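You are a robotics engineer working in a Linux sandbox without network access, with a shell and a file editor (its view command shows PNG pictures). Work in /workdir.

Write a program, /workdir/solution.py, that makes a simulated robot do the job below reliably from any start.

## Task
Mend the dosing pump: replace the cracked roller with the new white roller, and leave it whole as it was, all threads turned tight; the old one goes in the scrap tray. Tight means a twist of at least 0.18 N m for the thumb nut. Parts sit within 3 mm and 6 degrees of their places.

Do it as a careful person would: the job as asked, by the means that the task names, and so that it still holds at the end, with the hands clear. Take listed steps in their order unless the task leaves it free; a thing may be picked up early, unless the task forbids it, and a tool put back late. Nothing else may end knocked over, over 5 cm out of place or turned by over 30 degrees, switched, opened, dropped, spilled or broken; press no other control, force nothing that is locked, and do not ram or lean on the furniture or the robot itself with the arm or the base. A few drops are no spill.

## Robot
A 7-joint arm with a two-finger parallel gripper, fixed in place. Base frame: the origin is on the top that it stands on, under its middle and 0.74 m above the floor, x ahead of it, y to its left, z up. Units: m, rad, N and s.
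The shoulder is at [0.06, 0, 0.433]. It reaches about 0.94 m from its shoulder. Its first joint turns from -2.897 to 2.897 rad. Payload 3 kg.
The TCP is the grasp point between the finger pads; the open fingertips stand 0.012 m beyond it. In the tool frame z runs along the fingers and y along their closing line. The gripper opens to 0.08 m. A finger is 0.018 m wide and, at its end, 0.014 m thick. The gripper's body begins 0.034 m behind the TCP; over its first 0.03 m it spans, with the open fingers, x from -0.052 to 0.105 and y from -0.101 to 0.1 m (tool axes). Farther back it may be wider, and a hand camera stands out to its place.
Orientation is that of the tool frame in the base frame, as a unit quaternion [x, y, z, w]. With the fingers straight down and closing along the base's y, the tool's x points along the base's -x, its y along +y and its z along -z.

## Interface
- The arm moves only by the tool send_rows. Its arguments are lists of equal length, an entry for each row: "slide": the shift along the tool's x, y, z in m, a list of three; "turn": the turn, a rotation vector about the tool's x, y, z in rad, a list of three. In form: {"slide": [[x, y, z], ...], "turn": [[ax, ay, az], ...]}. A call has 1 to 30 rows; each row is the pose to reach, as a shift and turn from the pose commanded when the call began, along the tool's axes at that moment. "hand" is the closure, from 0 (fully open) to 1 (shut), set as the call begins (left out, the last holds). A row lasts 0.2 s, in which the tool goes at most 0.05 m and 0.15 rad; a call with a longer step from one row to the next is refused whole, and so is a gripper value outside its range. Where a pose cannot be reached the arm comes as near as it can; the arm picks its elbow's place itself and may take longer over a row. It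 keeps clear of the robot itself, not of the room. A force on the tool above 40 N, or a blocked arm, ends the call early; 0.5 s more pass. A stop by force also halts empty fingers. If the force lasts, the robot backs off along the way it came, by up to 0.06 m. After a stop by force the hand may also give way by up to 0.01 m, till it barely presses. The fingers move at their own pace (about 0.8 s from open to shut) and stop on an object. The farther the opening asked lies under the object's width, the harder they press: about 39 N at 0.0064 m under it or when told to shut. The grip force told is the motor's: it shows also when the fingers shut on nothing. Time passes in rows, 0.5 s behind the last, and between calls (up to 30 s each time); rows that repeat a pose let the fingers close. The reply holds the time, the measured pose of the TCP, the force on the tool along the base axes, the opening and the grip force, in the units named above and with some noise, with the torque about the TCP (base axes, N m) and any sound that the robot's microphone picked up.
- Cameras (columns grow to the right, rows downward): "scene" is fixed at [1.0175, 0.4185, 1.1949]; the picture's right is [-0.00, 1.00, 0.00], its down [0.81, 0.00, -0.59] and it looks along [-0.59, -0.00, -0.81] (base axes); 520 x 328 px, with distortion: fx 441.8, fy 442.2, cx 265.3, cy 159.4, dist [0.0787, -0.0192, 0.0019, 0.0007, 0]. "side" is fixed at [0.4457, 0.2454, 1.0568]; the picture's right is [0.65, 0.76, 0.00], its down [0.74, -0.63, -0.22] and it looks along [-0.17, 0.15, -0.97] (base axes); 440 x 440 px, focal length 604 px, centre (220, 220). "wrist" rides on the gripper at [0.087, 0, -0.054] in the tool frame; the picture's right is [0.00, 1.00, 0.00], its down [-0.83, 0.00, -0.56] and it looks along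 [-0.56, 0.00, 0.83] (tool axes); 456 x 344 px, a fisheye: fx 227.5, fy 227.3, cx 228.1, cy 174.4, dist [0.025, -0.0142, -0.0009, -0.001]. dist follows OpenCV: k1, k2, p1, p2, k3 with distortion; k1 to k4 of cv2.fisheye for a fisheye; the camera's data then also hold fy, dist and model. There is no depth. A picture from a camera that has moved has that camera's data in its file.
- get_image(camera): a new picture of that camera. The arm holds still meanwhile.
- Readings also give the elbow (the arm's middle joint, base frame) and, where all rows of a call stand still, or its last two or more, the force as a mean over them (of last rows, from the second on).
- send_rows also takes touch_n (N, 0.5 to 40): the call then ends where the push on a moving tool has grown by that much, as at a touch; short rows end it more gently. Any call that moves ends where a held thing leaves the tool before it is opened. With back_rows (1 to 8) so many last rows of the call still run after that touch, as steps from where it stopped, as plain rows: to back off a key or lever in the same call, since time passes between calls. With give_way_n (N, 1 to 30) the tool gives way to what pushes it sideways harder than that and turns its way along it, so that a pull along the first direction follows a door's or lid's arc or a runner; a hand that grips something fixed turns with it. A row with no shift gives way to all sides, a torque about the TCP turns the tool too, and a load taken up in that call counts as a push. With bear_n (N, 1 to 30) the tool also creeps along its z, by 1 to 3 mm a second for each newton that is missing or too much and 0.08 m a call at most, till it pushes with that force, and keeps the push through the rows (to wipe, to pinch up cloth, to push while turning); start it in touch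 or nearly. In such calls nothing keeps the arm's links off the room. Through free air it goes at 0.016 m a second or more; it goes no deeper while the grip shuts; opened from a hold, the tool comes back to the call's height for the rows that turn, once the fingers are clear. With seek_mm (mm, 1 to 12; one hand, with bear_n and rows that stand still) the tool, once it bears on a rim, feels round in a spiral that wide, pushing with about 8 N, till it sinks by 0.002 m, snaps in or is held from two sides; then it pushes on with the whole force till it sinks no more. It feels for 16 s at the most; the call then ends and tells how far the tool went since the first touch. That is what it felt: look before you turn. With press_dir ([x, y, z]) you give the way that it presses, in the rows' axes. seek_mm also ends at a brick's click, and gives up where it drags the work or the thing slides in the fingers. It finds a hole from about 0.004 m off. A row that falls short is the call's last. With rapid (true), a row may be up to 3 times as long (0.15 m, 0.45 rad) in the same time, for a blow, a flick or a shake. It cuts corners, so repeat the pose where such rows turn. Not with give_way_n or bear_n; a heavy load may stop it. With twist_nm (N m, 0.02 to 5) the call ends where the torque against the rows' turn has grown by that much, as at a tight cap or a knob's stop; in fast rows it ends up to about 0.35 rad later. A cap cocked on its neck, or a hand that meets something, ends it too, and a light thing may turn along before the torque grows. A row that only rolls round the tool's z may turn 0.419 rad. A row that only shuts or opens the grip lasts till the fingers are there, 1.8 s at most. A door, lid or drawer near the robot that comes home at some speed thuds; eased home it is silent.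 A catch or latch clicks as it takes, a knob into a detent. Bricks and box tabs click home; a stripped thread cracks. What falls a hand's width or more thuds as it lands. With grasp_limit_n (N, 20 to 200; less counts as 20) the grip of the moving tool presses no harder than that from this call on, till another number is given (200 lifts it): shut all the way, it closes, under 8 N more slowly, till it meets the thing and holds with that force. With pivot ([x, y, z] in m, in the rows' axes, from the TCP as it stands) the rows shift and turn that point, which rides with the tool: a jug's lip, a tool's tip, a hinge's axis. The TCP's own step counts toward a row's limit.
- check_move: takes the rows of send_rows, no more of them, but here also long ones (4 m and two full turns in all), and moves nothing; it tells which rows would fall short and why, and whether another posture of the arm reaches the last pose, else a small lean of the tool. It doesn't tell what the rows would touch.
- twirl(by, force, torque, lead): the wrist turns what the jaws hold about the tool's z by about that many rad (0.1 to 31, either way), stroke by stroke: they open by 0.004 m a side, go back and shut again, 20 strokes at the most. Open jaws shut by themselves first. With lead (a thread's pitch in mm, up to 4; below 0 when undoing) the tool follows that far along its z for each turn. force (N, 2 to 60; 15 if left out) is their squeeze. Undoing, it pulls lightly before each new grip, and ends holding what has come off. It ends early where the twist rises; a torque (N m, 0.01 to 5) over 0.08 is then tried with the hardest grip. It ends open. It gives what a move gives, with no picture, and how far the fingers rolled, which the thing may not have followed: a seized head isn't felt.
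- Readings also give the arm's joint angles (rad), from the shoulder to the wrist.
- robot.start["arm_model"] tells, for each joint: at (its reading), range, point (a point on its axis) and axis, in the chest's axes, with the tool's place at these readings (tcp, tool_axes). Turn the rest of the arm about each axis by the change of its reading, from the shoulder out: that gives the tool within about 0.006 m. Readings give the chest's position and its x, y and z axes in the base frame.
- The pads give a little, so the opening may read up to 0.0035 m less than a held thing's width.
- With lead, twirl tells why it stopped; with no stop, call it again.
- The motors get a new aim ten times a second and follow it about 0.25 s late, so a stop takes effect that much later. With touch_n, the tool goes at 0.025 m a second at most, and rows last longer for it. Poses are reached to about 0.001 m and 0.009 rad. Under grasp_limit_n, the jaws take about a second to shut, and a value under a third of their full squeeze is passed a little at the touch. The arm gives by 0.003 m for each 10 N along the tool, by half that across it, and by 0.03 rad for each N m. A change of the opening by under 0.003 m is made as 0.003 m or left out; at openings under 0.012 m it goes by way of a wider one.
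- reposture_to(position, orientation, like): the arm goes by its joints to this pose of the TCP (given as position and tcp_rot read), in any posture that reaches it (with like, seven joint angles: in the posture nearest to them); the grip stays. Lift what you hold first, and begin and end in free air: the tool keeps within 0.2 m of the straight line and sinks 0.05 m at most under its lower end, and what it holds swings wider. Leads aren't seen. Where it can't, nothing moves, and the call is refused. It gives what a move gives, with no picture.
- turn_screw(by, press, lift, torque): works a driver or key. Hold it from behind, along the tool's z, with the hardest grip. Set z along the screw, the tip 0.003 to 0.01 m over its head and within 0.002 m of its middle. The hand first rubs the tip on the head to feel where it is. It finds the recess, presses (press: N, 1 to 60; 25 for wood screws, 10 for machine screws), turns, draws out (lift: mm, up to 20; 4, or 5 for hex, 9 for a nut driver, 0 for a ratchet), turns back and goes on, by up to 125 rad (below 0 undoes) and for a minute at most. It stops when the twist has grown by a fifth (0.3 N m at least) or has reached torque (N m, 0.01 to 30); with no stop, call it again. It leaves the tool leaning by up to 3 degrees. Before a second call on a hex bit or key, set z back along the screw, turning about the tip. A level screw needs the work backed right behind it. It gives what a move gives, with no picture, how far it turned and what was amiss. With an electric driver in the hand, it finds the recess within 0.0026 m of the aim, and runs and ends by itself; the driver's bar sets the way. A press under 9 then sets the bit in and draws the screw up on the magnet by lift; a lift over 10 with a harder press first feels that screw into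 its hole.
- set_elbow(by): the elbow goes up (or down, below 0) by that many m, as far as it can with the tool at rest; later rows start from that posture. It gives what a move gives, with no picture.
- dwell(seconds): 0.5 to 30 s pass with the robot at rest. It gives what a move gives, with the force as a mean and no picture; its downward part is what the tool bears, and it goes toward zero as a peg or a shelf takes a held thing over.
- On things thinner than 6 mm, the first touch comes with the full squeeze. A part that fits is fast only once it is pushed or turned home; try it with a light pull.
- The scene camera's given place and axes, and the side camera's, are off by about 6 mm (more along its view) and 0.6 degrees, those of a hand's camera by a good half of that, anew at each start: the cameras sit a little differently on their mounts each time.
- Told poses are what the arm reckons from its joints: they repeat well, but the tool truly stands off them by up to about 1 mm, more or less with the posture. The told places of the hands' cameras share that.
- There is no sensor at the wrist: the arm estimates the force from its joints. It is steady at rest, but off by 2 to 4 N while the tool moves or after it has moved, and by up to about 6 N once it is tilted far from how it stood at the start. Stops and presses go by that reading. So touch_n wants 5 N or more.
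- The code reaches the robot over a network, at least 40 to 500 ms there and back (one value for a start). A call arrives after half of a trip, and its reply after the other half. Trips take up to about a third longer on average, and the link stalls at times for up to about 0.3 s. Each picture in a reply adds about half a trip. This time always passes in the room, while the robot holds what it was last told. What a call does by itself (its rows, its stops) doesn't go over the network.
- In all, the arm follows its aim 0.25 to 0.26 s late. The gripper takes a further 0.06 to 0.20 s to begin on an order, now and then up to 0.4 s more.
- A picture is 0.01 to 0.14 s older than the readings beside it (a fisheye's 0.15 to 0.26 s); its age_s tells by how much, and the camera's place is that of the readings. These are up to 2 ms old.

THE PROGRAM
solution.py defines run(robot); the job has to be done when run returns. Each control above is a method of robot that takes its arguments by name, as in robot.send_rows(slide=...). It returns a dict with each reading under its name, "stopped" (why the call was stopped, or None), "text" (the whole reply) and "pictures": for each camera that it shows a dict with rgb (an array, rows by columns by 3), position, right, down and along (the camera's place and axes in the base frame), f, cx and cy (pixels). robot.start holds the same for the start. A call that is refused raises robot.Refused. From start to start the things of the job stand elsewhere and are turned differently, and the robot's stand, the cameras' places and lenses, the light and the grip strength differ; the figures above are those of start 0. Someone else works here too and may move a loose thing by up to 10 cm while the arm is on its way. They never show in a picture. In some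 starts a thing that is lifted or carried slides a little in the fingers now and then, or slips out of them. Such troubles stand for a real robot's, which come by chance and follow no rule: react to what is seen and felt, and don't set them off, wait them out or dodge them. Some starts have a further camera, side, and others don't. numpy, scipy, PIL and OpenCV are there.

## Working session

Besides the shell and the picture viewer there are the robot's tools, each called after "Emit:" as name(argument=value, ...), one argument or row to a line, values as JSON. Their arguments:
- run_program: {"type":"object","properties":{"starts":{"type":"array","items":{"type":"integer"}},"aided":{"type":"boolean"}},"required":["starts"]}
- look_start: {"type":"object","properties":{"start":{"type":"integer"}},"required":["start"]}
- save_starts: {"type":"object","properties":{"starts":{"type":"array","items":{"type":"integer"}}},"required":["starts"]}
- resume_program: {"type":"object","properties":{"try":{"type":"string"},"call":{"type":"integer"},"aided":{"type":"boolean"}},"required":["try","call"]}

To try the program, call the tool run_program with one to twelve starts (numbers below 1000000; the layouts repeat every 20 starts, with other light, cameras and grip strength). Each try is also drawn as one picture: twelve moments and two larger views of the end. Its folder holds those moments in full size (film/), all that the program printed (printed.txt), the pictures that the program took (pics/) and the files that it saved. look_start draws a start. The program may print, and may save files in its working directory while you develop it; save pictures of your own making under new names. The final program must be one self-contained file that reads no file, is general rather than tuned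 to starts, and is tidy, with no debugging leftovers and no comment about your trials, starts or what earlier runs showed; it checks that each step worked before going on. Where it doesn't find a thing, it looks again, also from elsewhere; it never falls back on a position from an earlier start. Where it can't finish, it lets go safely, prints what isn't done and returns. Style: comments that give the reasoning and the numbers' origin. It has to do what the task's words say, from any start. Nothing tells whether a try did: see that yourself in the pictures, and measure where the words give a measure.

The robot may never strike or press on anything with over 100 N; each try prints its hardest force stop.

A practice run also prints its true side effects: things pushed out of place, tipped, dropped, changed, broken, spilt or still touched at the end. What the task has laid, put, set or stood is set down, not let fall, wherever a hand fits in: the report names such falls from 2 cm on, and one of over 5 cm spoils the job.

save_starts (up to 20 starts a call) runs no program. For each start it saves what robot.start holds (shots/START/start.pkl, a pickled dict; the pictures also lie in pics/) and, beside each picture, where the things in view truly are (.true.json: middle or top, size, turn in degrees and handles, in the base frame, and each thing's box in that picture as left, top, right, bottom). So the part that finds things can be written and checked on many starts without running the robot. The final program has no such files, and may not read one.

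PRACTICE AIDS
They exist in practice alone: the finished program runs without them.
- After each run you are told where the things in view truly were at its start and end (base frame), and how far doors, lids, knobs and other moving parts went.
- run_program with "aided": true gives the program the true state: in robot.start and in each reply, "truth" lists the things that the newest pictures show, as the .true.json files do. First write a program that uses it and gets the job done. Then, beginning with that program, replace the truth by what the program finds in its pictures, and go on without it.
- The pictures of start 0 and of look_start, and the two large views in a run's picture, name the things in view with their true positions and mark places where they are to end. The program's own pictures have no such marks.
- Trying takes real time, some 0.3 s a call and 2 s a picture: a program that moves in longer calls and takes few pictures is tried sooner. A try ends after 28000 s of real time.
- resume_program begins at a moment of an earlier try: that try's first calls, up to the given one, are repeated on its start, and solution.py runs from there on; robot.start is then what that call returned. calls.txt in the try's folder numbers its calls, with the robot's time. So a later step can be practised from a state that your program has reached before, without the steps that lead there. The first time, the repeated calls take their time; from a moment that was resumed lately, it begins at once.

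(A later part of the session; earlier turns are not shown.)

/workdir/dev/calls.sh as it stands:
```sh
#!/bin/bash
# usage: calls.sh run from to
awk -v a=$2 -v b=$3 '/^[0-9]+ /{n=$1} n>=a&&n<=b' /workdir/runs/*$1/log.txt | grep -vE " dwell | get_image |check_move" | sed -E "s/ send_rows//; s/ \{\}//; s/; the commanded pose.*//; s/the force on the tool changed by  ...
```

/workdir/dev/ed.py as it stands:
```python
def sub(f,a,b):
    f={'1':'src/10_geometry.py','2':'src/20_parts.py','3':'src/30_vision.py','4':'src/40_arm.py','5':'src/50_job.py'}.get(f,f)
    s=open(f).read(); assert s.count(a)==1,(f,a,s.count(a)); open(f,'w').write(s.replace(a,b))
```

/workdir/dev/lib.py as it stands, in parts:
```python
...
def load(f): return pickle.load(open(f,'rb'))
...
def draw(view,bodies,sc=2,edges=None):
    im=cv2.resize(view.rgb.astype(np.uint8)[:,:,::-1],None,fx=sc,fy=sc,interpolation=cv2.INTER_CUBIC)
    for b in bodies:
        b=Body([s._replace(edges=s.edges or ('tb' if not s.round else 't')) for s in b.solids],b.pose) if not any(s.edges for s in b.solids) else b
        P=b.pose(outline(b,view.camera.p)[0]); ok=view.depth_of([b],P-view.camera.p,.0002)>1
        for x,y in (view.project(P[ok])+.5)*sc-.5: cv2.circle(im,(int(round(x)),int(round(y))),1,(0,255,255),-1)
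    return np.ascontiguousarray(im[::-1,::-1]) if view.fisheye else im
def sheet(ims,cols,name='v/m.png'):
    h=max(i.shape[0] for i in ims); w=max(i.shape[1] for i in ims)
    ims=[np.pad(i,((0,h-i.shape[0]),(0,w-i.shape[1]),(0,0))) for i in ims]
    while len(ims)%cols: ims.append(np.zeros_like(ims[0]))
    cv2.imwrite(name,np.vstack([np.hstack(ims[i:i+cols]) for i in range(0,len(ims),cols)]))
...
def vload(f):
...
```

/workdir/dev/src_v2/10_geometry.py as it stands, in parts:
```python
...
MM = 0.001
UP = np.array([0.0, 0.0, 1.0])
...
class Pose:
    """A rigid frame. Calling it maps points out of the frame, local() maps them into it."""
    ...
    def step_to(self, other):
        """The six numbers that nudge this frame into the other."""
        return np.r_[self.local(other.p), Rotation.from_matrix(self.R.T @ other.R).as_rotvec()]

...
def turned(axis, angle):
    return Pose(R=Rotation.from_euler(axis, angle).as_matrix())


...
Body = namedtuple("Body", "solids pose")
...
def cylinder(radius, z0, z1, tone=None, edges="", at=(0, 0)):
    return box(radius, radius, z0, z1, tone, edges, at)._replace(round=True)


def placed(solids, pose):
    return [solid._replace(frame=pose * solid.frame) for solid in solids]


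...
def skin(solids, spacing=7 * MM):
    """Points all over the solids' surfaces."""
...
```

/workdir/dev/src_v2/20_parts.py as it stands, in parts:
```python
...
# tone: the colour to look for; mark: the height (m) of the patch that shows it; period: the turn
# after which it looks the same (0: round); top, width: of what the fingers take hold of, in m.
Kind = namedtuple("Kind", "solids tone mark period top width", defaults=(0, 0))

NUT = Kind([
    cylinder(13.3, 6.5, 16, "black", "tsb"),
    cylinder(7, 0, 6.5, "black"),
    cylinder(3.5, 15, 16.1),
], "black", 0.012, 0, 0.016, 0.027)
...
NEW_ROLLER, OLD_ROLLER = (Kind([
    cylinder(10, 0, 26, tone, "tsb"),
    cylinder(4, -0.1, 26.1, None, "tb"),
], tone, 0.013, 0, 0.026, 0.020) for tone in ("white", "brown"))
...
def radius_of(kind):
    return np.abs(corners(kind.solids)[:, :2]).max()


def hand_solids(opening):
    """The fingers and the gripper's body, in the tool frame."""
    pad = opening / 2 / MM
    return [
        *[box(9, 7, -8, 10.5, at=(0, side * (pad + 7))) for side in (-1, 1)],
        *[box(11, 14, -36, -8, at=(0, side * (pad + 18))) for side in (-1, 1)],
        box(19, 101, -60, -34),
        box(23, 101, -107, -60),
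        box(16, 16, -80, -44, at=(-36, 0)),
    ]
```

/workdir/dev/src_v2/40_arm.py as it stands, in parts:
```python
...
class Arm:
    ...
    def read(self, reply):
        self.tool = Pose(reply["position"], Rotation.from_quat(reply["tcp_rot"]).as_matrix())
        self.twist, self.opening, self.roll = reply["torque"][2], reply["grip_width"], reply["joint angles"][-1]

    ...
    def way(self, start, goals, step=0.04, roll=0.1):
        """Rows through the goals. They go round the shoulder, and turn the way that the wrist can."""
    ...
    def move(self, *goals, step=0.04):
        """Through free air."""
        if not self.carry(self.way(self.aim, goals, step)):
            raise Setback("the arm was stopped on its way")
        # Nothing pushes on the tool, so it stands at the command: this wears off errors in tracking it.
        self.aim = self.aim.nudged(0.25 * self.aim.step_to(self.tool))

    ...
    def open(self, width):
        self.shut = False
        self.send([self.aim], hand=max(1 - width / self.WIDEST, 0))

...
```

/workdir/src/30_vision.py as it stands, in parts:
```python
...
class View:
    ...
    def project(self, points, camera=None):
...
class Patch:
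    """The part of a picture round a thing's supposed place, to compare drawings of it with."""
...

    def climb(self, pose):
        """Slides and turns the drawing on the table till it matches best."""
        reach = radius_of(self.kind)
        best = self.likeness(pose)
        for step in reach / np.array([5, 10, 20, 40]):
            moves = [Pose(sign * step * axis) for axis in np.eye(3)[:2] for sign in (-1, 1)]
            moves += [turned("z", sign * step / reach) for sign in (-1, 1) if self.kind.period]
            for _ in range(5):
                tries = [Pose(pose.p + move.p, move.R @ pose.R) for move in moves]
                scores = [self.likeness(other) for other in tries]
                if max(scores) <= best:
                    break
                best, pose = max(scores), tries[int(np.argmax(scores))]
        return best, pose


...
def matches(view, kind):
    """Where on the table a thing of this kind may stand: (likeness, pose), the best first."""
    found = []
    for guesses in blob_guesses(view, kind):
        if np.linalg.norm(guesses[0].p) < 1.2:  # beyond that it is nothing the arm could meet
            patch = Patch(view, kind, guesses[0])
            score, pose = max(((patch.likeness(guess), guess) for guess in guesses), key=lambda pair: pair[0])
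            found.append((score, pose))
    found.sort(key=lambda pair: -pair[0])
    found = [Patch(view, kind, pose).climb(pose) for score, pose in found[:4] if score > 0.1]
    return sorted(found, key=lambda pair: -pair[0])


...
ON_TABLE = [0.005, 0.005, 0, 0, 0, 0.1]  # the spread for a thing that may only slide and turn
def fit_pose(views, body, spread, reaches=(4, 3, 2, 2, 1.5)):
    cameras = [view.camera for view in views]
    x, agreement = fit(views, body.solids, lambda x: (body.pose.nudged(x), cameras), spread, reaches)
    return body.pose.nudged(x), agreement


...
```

```bash
cd /workdir && cat > dev/t_stroke.py <<'E'
import glob,re,numpy as np,sys
np.set_printoptions(precision=1,suppress=True,linewidth=200)
g=lambda l,k: eval(re.search(k+r'=(\[.*?\]|\S+)',l).group(1))
R={}
for d in sorted(sum([glob.glob(f'runs/{a}*') for a in sys.argv[1:]],[])):
    if d.endswith('016_start34'): continue
    try: L=[l for l in open(d+'/log.txt') if ' p=[' in l]
    except OSError: continue
    for a,b in zip(L,L[1:]):
        s=b.split()[1]
        if s.endswith('>screw'):
            k=('first ' if 'take' in a.split()[1] else '')+s.split('>')[-2]
            R.setdefault(k,[]).append(((g(b,' p')[2]-g(a,' p')[2])*1000,np.linalg.norm(np.subtract(g(b,' F'),g(a,' F'))),d[5:]+':'+b.split()[0]))
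for k,v in R.items():
    x=np.array([e[:2] for e in v]); print(k,len(v),'dz',np.percentile(x[:,0],[0,1,10,50,90,99,100]),'dF',np.percentile(x[:,1],[50,90,99,100]),[e[2] for e in sorted(v)[-4:]])
E
python dev/t_stroke.py 016 017 018 022 023
```

```text
first unscrew 110 dz [-0.1  0.   0.1  0.2  0.4  0.8  1.8] dF [2.5 4.8 7.1 9.2] ['018_start49:115', '022_start221:120', '018_start34:122', '023_start1:174']
unscrew 1404 dz [-0.1  0.1  0.3  0.5  0.7  1.   1.3] dF [2.6 4.8 6.8 8.4] ['022_start262:136', '022_start262:156', '022_start262:168', '017_start52:95']
tighten 78 dz [-0.5 -0.4 -0.3 -0.2 -0.1  0.1  0.2] dF [2.  3.9 5.1 5.3] ['018_start58:395', '017_start48:392', '018_start68:473', '016_start37:372']
run_down 1002 dz [-1.3 -1.  -0.7 -0.4 -0.2  0.   1.4] dF [ 2.5  5.2  8.8 11.9] ['016_start40:408', '016_start38:557', '018_start59:401', '022_start14:424']
twist 231 dz [-0.2 -0.2 -0.1  0.   0.   0.3  0.3] dF [1.9 3.3 5.  6.1] ['022_start262:422', '016_start39:526', '017_start40:525', '018_start60:507']
```

```bash
cd /workdir && cat > solution.py <<'E'
import numpy as np, re
from scipy.spatial.transform import Rotation as Ro
def run(robot):
    rng=np.random.default_rng(2)
    P=np.array(robot.start['position']); R=Ro.from_quat(robot.start['tcp_rot'])
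    def turn(a,n,**o):
        k=np.arange(1,n+1)/n
        return robot.send_rows(slide=[[0,0,-a*i*1.6e-4] for i in k], turn=[[0,0,-a*i] for i in k],**o)
    Z=dict(slide=[[0,0,0]],turn=[[0,0,0]])
    def back(a):
        r=robot.send_rows(**Z,hand=0.525); Q=Ro.from_quat(r['tcp_rot'])
        s=Q.inv().apply(P+rng.uniform(-4e-4,4e-4,3)-r['position']); t=(Q.inv()*R*Ro.from_rotvec([0,0,-a])).as_rotvec()
        robot.send_rows(slide=[(s*k/10).tolist() for k in range(1,11)],turn=[(t*k/10).tolist() for k in range(1,11)])
    res={}
    for i in range(70):
        for grip,n in ((200,2),(200,15)):
            back(rng.uniform(-.3,.3)); a=robot.send_rows(**Z,hand=1.0,grasp_limit_n=grip)
            r=turn(0.6,n)
            res.setdefault((grip,n),[]).append(((r['position'][2]-a['position'][2])*1000, re.search(r'(\d+) N',r['stopped']).group(1) if r['stopped'] and ' N' in r['stopped'] else None))
            back(0.9); robot.send_rows(**Z,hand=1.0,grasp_limit_n=200); r=turn(-0.8,8)
            if r['stopped']: print('tightening',r['stopped'][:70])
    for k,v in res.items(): print(k,np.sort([e[0] for e in v]).round(1)[[0,35,-10,-6,-5,-4,-3,-2,-1]],[e[1] for e in v if e[1]])
E
```

```text
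(no output)
```

Emit:
resume_program(
  try="023_start1",
  call=173,
  aided=true,
)

```text
start 1: the program ran to its end; ended at 2294 s after 1120 calls; force stops 11, the hardest at 50 N; side effects: dp nut1 on the floor; dp nut2 is still touched; picture: runs/028_start1/film.png
truly, at the start (base frame, m): white roller middle [0.262, 0.544, 0.073], turned 45.0 degrees; white roller middle [0.273, 0.504, 0.073], turned 45.0 degrees; white roller middle [0.411, 0.491, 0.013], turned -153.0 degrees; roller spider middle [0.275, 0.531, 0.095], turned 45.0 degrees; pump cover middle [0.279, 0.527, 0.098], turned 45.0 degrees; thumb nut middle [0.233, 0.48, 0.119], turned 45.0 degrees; thumb nut middle [0.326, 0.573, 0.119], turned 45.0 degrees; cracked roller middle [0.302, 0.533, 0.073], turned 45.0 degrees; scrap tray top [0.391, 0.707, 0.004], turned -43.0 degrees; pump leaflet middle [0.047, 0.726, 0.133], turned 42.0 degrees
truly, at the end (base frame, m): white roller middle [0.262, 0.544, 0.073], turned 45.0 degrees; white roller middle [0.273, 0.504, 0.073], turned 45.0 degrees; white roller middle [0.463, 0.357, 0.01], turned -177.0 degrees; roller spider middle [0.275, 0.531, 0.095], turned 45.0 degrees; pump cover middle [0.279, 0.527, 0.098], turned 45.0 degrees; thumb nut middle [0.326, 0.573, 0.119], turned 22.0 degrees; cracked roller middle [0.302, 0.533, 0.073], turned 45.0 degrees; scrap tray top [0.391, 0.707, 0.004], turned -43.0 degrees; scrap tray middle [0.391, 0.707, 0.011], turned -43.0 degrees; pump leaflet middle [0.047, 0.726, 0.133], turned 42.0 degrees
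tightening stopped in row 8: the force on the tool passed its limit at 46 N (the 
tightening stopped in row 8: the force on the tool passed its limit at 43 N (the 
tightening stopped in row 8: the held thing left the tool; the commanded pose is 
tightening stopped in row 8: the force on the tool passed its limit at 41 N (the 
tightening stopped in row 8: the force on the tool passed its limit at 49 N (the 
(200, 2) [-0.3  0.1  0.2  0.3  0.3  0.5  0.8  1.5  1.6] ['47', '50', '46']
(200, 15) [-0.3  0.1  0.3  0.3  0.4  0.4  0.4  0.4  1. ] ['42', '44', '43', '44']
```

```bash
cd /workdir; dev/calls.sh 023_start3 30 48 250 | cut -c1-200; python - <<'E'
exec(open('dev/lib.py').read())
for f in sorted(glob.glob('runs/023_start3/v0*.pkl'))[8:]:
    p=load(f); print(f[-8:-4],p['st'],[(t['name'][:9],t.get('centre'),t.get('tilt')) for t in p['truth'] or [] if 'nut' in t['name'] or 'white' in t['name']])
E
```

```text
33 _run>take>open n=1 {hand: 0.613} p=[0.2239,0.735,0.1601] j7=-1.847 F=[0.1,-0.4,0.8] T=[0.23,-0.07,0.08] w=0.0306 g=0.1 
34 _run>take>travel>move n=20 p=[0.2717,0.7441,0.0488] j7=-1.161 F=[-0.2,-0.5,0.4] T=[0.13,-0.02,-0.02] w=0.0306 g=0.0 
   take [-0.0,0.9]
   fill 1.00
37 _run>take>home_in n=5 p=[0.2714,0.7441,0.0484] j7=-1.159 F=[0.2,-0.3,0.2] T=[0.12,-0.03,0.06] w=0.0306 g=0.1 
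38 _run>take>feel n=12 {touch_n: 8} p=[0.2709,0.7442,0.0252] j7=-1.168 F=[-0.7,0.4,0.1] T=[0.02,0.02,0.11] w=0.0306 g=0.0 
39 _run>take>grip n=1 {hand: 1.0,lim: 200} p=[0.271,0.7443,0.0253] j7=-1.168 F=[-0.7,0.3,0.2] T=[0.03,0.03,0.11] w=0.019 g=33.0 
40 _run>lift>feel n=8 {touch_n: 28} p=[0.2708,0.7443,0.0614] j7=-1.152 F=[0.0,0.5,-0.6] T=[-0.03,-0.19,-0.1] w=0.019 g=32.7 
41 _run>travel>move n=16 p=[0.2629,0.4754,0.1598] j7=-1.073 F=[-1.3,0.1,1.4] T=[0.07,-0.28,-0.01] w=0.019 g=33.1 
42 _run n=3 {hand: 0.713} p=[0.2486,0.4802,0.16] j7=-1.04 F=[0.3,-1.7,1.2] T=[0.38,-0.16,-0.1] w=0.0231 g=0.0 heard: thud
43 _run>move n=5 p=[0.249,0.4802,0.3199] j7=-1.147 F=[-0.4,0.8,-0.7] T=[-0.05,-0.14,-0.04] w=0.0231 g=0.0 
DROP new roller lost
46 _run>find>in_seat>look_down_on>travel>move n=13 p=[0.0913,0.5501,0.1604] j7=-0.644 F=[-0.6,0.8,-0.3] T=[-0.1,-0.2,-0.06] w=0.0231 g=0.0 
   fill 0.99
   FOUND left thumb nut in the pump
0028 _run>locate>look_down_on>look [('white rol', [0.156, 0.579, 0.073], 0), ('white rol', [0.167, 0.539, 0.073], 0), ('white rol', [0.272, 0.744, 0.013], 0), ('thumb nut', [0.127, 0.515, 0.119], 0), ('thumb nut', [0.22, 0.609, 0.119], 0)]
0031 _run>locate>look_down_on>look [('white rol', [0.156, 0.579, 0.073], 0), ('white rol', [0.167, 0.539, 0.073], 0), ('white rol', [0.272, 0.744, 0.013], 0), ('thumb nut', [0.127, 0.515, 0.119], 0), ('thumb nut', [0.22, 0.609, 0.119], 0)]
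0036 _run>take>still_there>look [('white rol', [0.156, 0.579, 0.073], 0), ('white rol', [0.167, 0.539, 0.073], 0), ('white rol', [0.272, 0.744, 0.013], 0), ('thumb nut', [0.127, 0.515, 0.119], 0), ('thumb nut', [0.22, 0.609, 0.119], 0)]
0045 _run>look []
0048 _run>find>in_seat>look_down_on>look []
0117 _run>look []
0120 _run>find>in_seat>look_down_on>look []
0189 _run>look []
0192 _run>find>in_seat>look_down_on>look []
0206 _run>look []
0209 _run>find>in_seat>look_down_on>look []
0221 _run>look []
```

View /workdir/runs/023_start3/film.png

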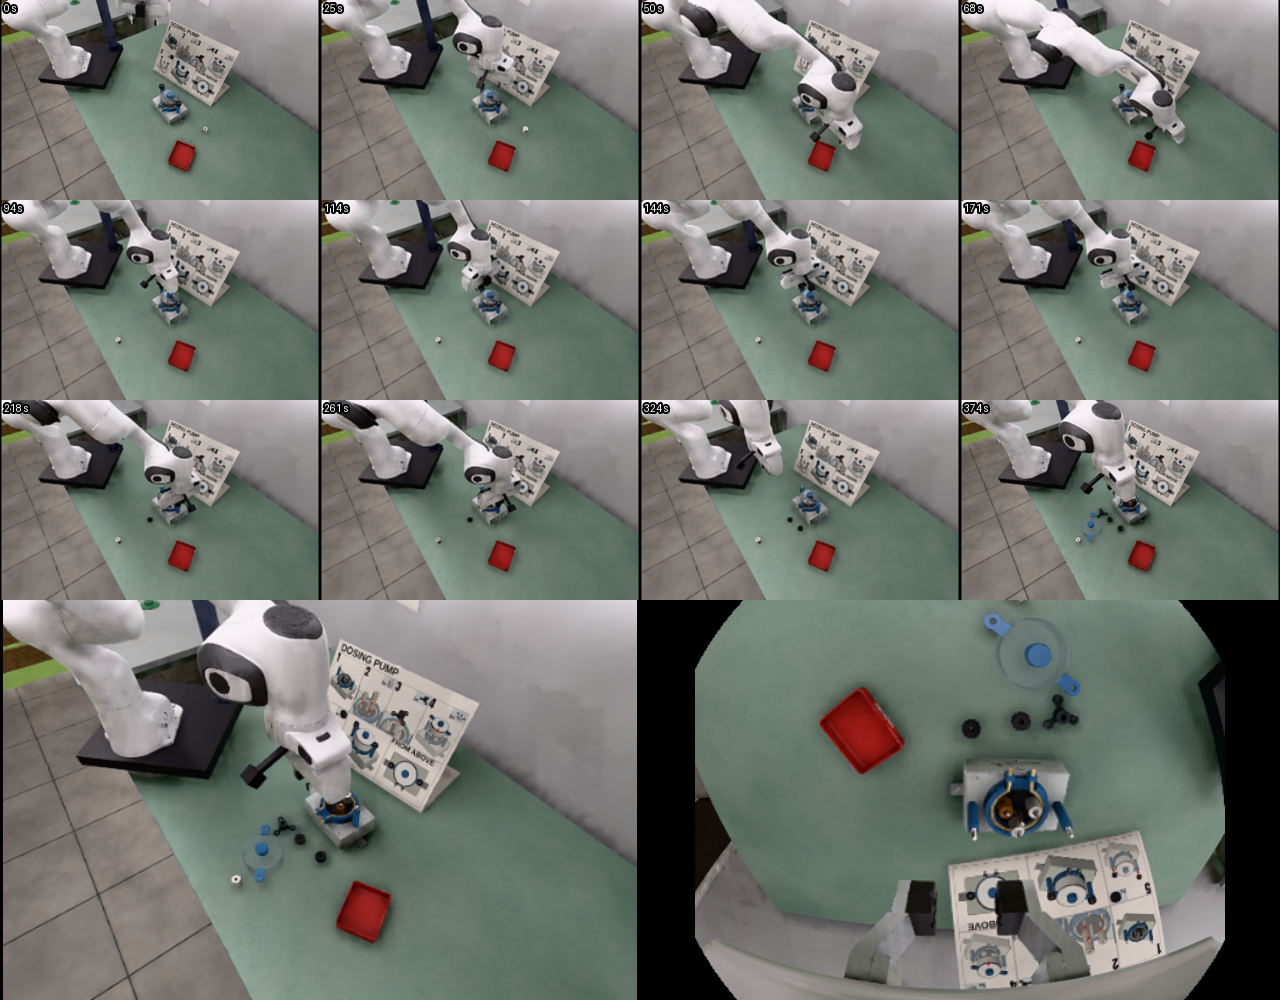

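```bash
cd /workdir && cp -r src dev/src_v3 && python - <<'E'
exec(open('dev/ed.py').read())
# ---- parts
sub('2','''# after which it looks the same (0: round); top, width: of what the fingers take hold of, in m.
Kind = namedtuple("Kind", "solids tone mark period top width", defaults=(0, 0))''',
'''# after which it looks the same (0: round); top, width: of what the fingers take hold of, in m;
# tilt: how far it has toppled.
Kind = namedtuple("Kind", "solids tone mark period top width tilt", defaults=(0, 0, 0))''')
sub('2','''def hand_solids(opening):''','''def toppled(kind, tilt):
    """A nut or roller that has tipped toward its frame's x. It is taken as low as the fingertips
    allow, and is at most 27 mm wide either way."""
    solids = placed(kind.solids, turned("y", tilt))
    x, _, z = skin(solids, MM).T
    solids = placed(solids, Pose([-(x.min() + x.max()) / 2, 0, -z.min()]))
    return Kind(solids, kind.tone, np.ptp(z) / 2, 2 * np.pi, 0.0165, 0.027, tilt)


def hand_solids(opening):''')
# ---- vision
sub('3','''    def climb(self, pose):
        """Slides and turns the drawing on the table till it matches best."""
        reach = radius_of(self.kind)
        best = self.likeness(pose)
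        for step in reach / np.array([5, 10, 20, 40]):
            moves = [Pose(sign * step * axis) for axis in np.eye(3)[:2] for sign in (-1, 1)]
            moves += [turned("z", sign * step / reach) for sign in (-1, 1) if self.kind.period]
            for _ in range(5):
                tries = [Pose(pose.p + move.p, move.R @ pose.R) for move in moves]
                scores = [self.likeness(other) for other in tries]
                if max(scores) <= best:
                    break
                best, pose = max(scores), tries[int(np.argmax(scores))]
        return best, pose
''','''
def climb(views, kind, pose):
    """Slides and turns a drawing on the table till it matches the views best: (likeness, pose)."""
    def likeness(pose):
        return np.mean([patch.likeness(pose) for patch in patches])

    patches = [Patch(view, kind, pose) for view in views]
    best, reach = likeness(pose), radius_of(kind)
    for step in reach / np.array([5, 10, 20, 40]):
        moves = [Pose(sign * step * axis) for axis in np.eye(3)[:2] for sign in (-1, 1)]
        moves += [turned("z", sign * step / reach) for sign in (-1, 1) if kind.period]
        for _ in range(5):
            tries = [Pose(pose.p + move.p, move.R @ pose.R) for move in moves]
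            scores = [likeness(other) for other in tries]
            if max(scores) <= best:
                break
            best, pose = max(scores), tries[int(np.argmax(scores))]
    return best, pose
''')
sub('3','''[Patch(view, kind, pose).climb(pose) for score''','''[climb([view], kind, pose) for score''')
E
cat > dev/t_rest.py <<'E'
exec(open('/workdir/dev/lib.py').read())
R={'nut':[NUT]+[toppled(NUT,np.radians(t)) for t in (43,90,180)],'ler':[NEW_ROLLER,toppled(NEW_ROLLER,np.pi/2)]}
ims=[]
for d in sorted(glob.glob('runs/023_*')):
    vs=[vload(f) for f in sorted(glob.glob(d+'/v*.pkl'))]
    for i,v in enumerate(vs):
        if not v.name or v.name[-3:] not in R or i+1==len(vs) or not v.d['truth']: continue
        if v.d['st']=='_run>look_down_on>look': g=[v]+[w for w in vs[i+1:i+3] if w.d['st']=='_run>look' and w.name==v.name]
        elif 'still_there' in vs[i+1].d['st'] and i%3==0: g=vs[i:i+2]; v.pose=vs[i+1].pose
        else: continue
        t=min([t for t in v.d['truth'] if 'centre' in t],key=lambda t:np.linalg.norm(t['centre']-v.pose.p))
        t0=time.time(); res=[max([climb(g,k,Pose(v.pose.p+[.002,.001,0])*turned('z',y)) for y in np.arange(0,k.period or .1,np.pi/3)],key=lambda m:m[0]) for k in R[v.name[-3:]]]
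        top=[max([s for s,p in matches(v,k) if np.linalg.norm(p.p-v.pose.p)<.02]+[0]) for k in R[v.name[-3:]]]
        print(d[-7:],v.name[-6:],len(g),'true',t['tilt'],t['yaw'],np.array([r[0] for r in res]),'top',np.array(top),'%.0fs'%(time.time()-t0))
        if t['tilt']>3:
            b=int(np.argmax([r[0] for r in res])); k=R[v.name[-3:]][b]; p=fit_pose(g,Body(k.solids,res[b][1]),ON_TABLE,(3,2,1.5,1.5))[0]
            for w in g:
                im=draw(w,[Body(k.solids,p)],2)[::-1,::-1]; x,y=(2*w.project(p.p+.01*UP)).astype(int); ims.append(np.pad(im,((80,80),(80,80),(0,0)))[y:y+160,x:x+160][::-1,::-1])
sheet(ims,9)
E
python dev/t_rest.py
```

```text
_start0 roller 2 true 0 134.0 [0.97 0.79] top [0.96 0.74] 0s
_start0 roller 3 true 90 -150.0 [0.66 0.96] top [0.66 0.98] 1s
_start0 mb nut 3 true 42 54.0 [0.78 0.86 0.81 0.65] top [0.89 0.93 0.71 0.94] 2s
_start0 mb nut 3 true 0 27.0 [0.95 0.88 0.82 0.81] top [0.93 0.93 0.72 0.97] 2s
_start1 roller 2 true 0 -153.0 [0.49 0.37] top [0.97 0.73] 0s
_start1 roller 2 true 0 -149.0 [0.97 0.73] top [0.96 0.71] 0s
_start1 roller 3 true 90 -177.0 [0.59 0.97] top [0.65 0.97] 0s
_start1 mb nut 2 true 90 -177.0 [0.05 0.05 0.08 0.01] top [0 0 0 0] 3s
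_start1 mb nut 2 true 90 -177.0 [0.   0.01 0.01 0.  ] top [0 0 0 0] 2s
_start2 roller 2 true 0 -158.0 [0.96 0.72] top [0.96 0.74] 0s
_start2 roller 3 true 90 138.0 [0.65 0.96] top [0.66 0.96] 1s
_start2 mb nut 3 true 180 147.0 [0.84 0.79 0.72 0.93] top [0.87 0.9  0.72 0.93] 2s
_start2 mb nut 3 true 90 57.0 [0.74 0.76 0.9  0.62] top [0.56 0.61 0.82 0.61] 2s
_start3 roller 2 true 0 174.0 [0.95 0.67] top [0.96 0.76] 0s
_start4 roller 2 true 0 -166.0 [0.96 0.8 ] top [0.96 0.73] 0s
_start4 roller 3 true 90 -39.0 [0.58 0.94] top [0.65 0.97] 1s
_start5 roller 2 true 0 35.0 [0.97 0.79] top [0.97 0.73] 0s
_start5 roller 3 true 90 43.0 [0.7  0.96] top [0.67 0.97] 1s
_start6 roller 2 true 0 175.0 [0.96 0.78] top [0.95 0.72] 0s
_start6 roller 2 true 0 173.0 [0.84 0.64] top [0.96 0.71] 0s
_start6 roller 3 true 90 -133.0 [0.7  0.94] top [0.67 0.97] 1s
_start6 mb nut 3 true 180 -129.0 [0.84 0.79 0.73 0.92] top [0.84 0.89 0.73 0.91] 1s
_start6 mb nut 3 true 0 3.0 [0.94 0.89 0.83 0.8 ] top [0.89 0.91 0.72 0.94] 2s
_start7 roller 2 true 0 -166.0 [0.96 0.79] top [0.95 0.72] 0s
_start7 roller 3 true 90 130.0 [0.62 0.95] top [0.65 0.95] 0s
```

View /workdir/v/m.png

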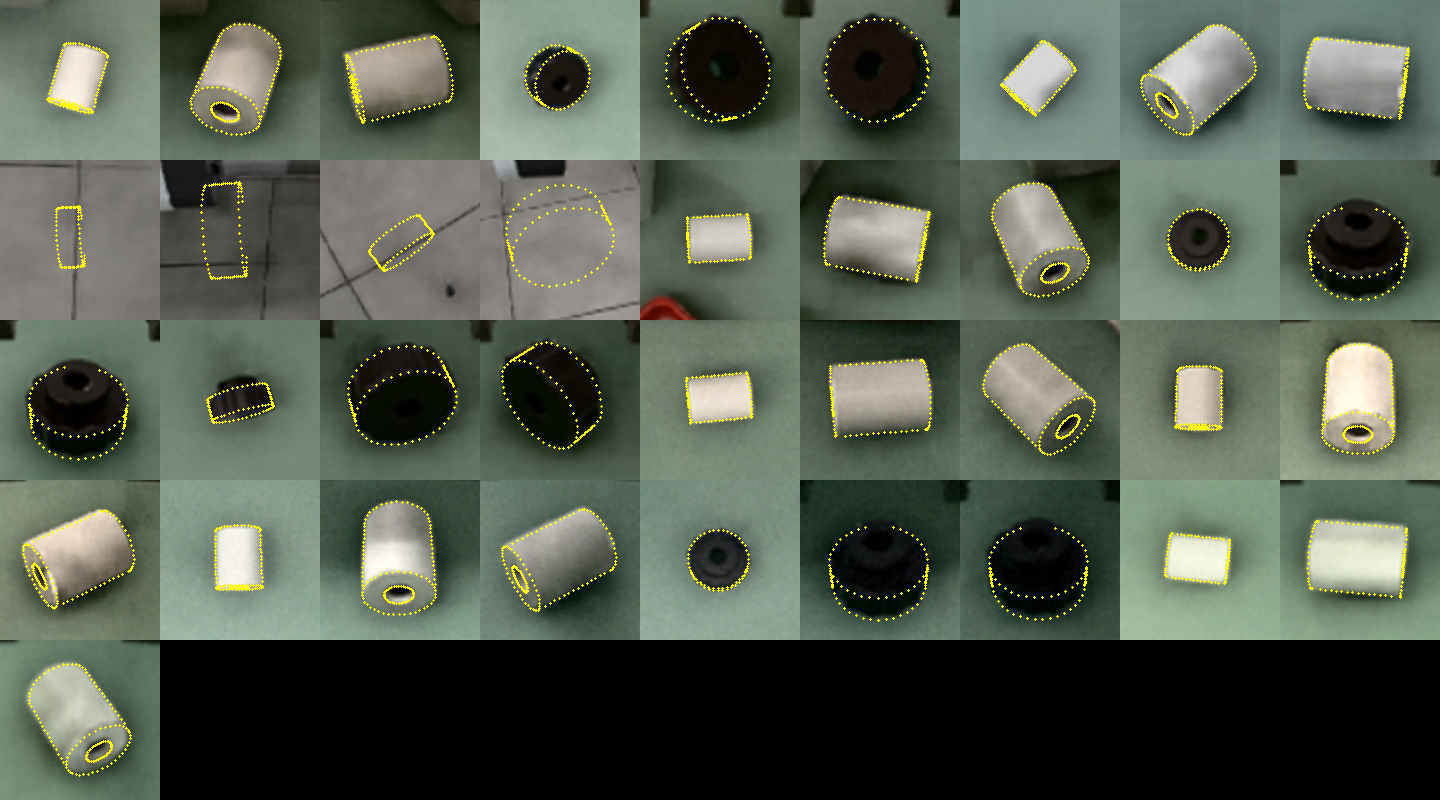

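```bash
cd /workdir && cat > dev/t_rest2.py <<'E'
exec(open('/workdir/dev/lib.py').read())
G=[]
for d in sorted(glob.glob('runs/023_start[026]')):
    vs=[vload(f) for f in sorted(glob.glob(d+'/v*.pkl'))]
    for i,v in enumerate(vs):
        if v.name and 'nut' in v.name and v.d['st']=='_run>look_down_on>look':
            g=[v]+[w for w in vs[i+1:i+3] if w.d['st']=='_run>look' and w.name==v.name]
            t=min([t for t in v.d['truth'] if 'centre' in t],key=lambda t:np.linalg.norm(t['centre']-v.pose.p)); G.append((g,t))
ims=[]
for r,h in ((7,6.5),(8,6.5),(7.5,5.5),(8,5)):
  N=NUT._replace(solids=[cylinder(13.3,h,16,'black','tsb'),cylinder(r,0,h,'black','b'),NUT.solids[2]])
  for g,t in G:
    k=toppled(N,np.radians(t['tilt']))
    res=[climb(g,k,Pose(g[0].pose.p+[.002,.001,0])*turned('z',y)) for y in np.arange(0,6.2,np.pi/6)]
    s,p=max(res,key=lambda m:m[0]); s2,p=climb(g,k,p); q,a=fit_pose(g,Body(k.solids,p),ON_TABLE,(3,2,1.5,1.5))
    print(r,h,t['tilt'],'%.3f %.3f agree %.2f'%(s,s2,a),p.step_to(q)[[0,1,5]]*[1e3,1e3,57],round(np.degrees(q.yaw)))
    if t['tilt'] in (42,90,180) and t['yaw']!=-129:
        for w in g:
            im=draw(w,[Body(k.solids,q)],2)[::-1,::-1]; x,y=(2*w.project(q.p+.01*UP)).astype(int); ims.append((255*(np.pad(im,((80,80),(80,80),(0,0)))[y+10:y+150,x+10:x+150][::-1,::-1]/255)**.6).astype(np.uint8))
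sheet(ims,9)
E
python dev/t_rest2.py
```

```text
7 6.5 42 0.862 0.855 agree 0.45 [-0.45  0.2  -0.49] 2
7 6.5 0 0.949 0.946 agree 0.57 [-0.03 -0.    0.  ] 60
7 6.5 180 0.932 0.931 agree 0.46 [ 0.55 -0.67 -0.  ] 30
7 6.5 90 0.904 0.901 agree 0.55 [ 0.5  -0.13  1.33] -32
7 6.5 180 0.924 0.924 agree 0.43 [ 0.86 -0.46 -0.  ] 0
7 6.5 0 0.936 0.934 agree 0.62 [ 0.17 -0.66 -0.  ] 30
8 6.5 42 0.862 0.856 agree 0.62 [ 0.01 -0.27  0.17] -27
8 6.5 0 0.949 0.946 agree 0.58 [-0.05  0.02  0.  ] 60
8 6.5 180 0.934 0.934 agree 0.47 [ 0.44 -0.43 -0.  ] 0
8 6.5 90 0.894 0.889 agree 0.46 [ 0.78 -0.24  2.21] -33
8 6.5 180 0.926 0.926 agree 0.35 [ 0.71 -0.05 -0.  ] 0
8 6.5 0 0.936 0.934 agree 0.64 [ 0.17 -0.65 -0.  ] 30
7.5 5.5 42 0.853 0.854 agree 0.49 [-0.46 -0.82  4.31] -33
7.5 5.5 0 0.940 0.937 agree 0.47 [-0.2  -0.47  0.  ] 60
7.5 5.5 180 0.925 0.922 agree 0.55 [ 0.91 -0.45 -0.  ] 0
7.5 5.5 90 0.886 0.881 agree 0.56 [ 0.64  0.15 -1.14] -31
7.5 5.5 180 0.920 0.915 agree 0.52 [-0.03 -1.03 -0.  ] 60
7.5 5.5 0 0.924 0.924 agree 0.58 [-0.22 -0.59 -0.  ] 60
8 5 42 0.846 0.847 agree 0.47 [-0.32 -0.27  5.46] -35
8 5 0 0.935 0.932 agree 0.46 [-0.38 -0.16 -0.  ] 60
8 5 180 0.918 0.917 agree 0.50 [ 0.71 -0.97 -0.  ] 0
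8 5 90 0.871 0.871 agree 0.58 [0.3  0.19 4.38] -34
8 5 180 0.913 0.912 agree 0.47 [ 0.28 -0.77  0.  ] 60
8 5 0 0.917 0.917 agree 0.63 [ 0.16 -0.69 -0.  ] 30
```

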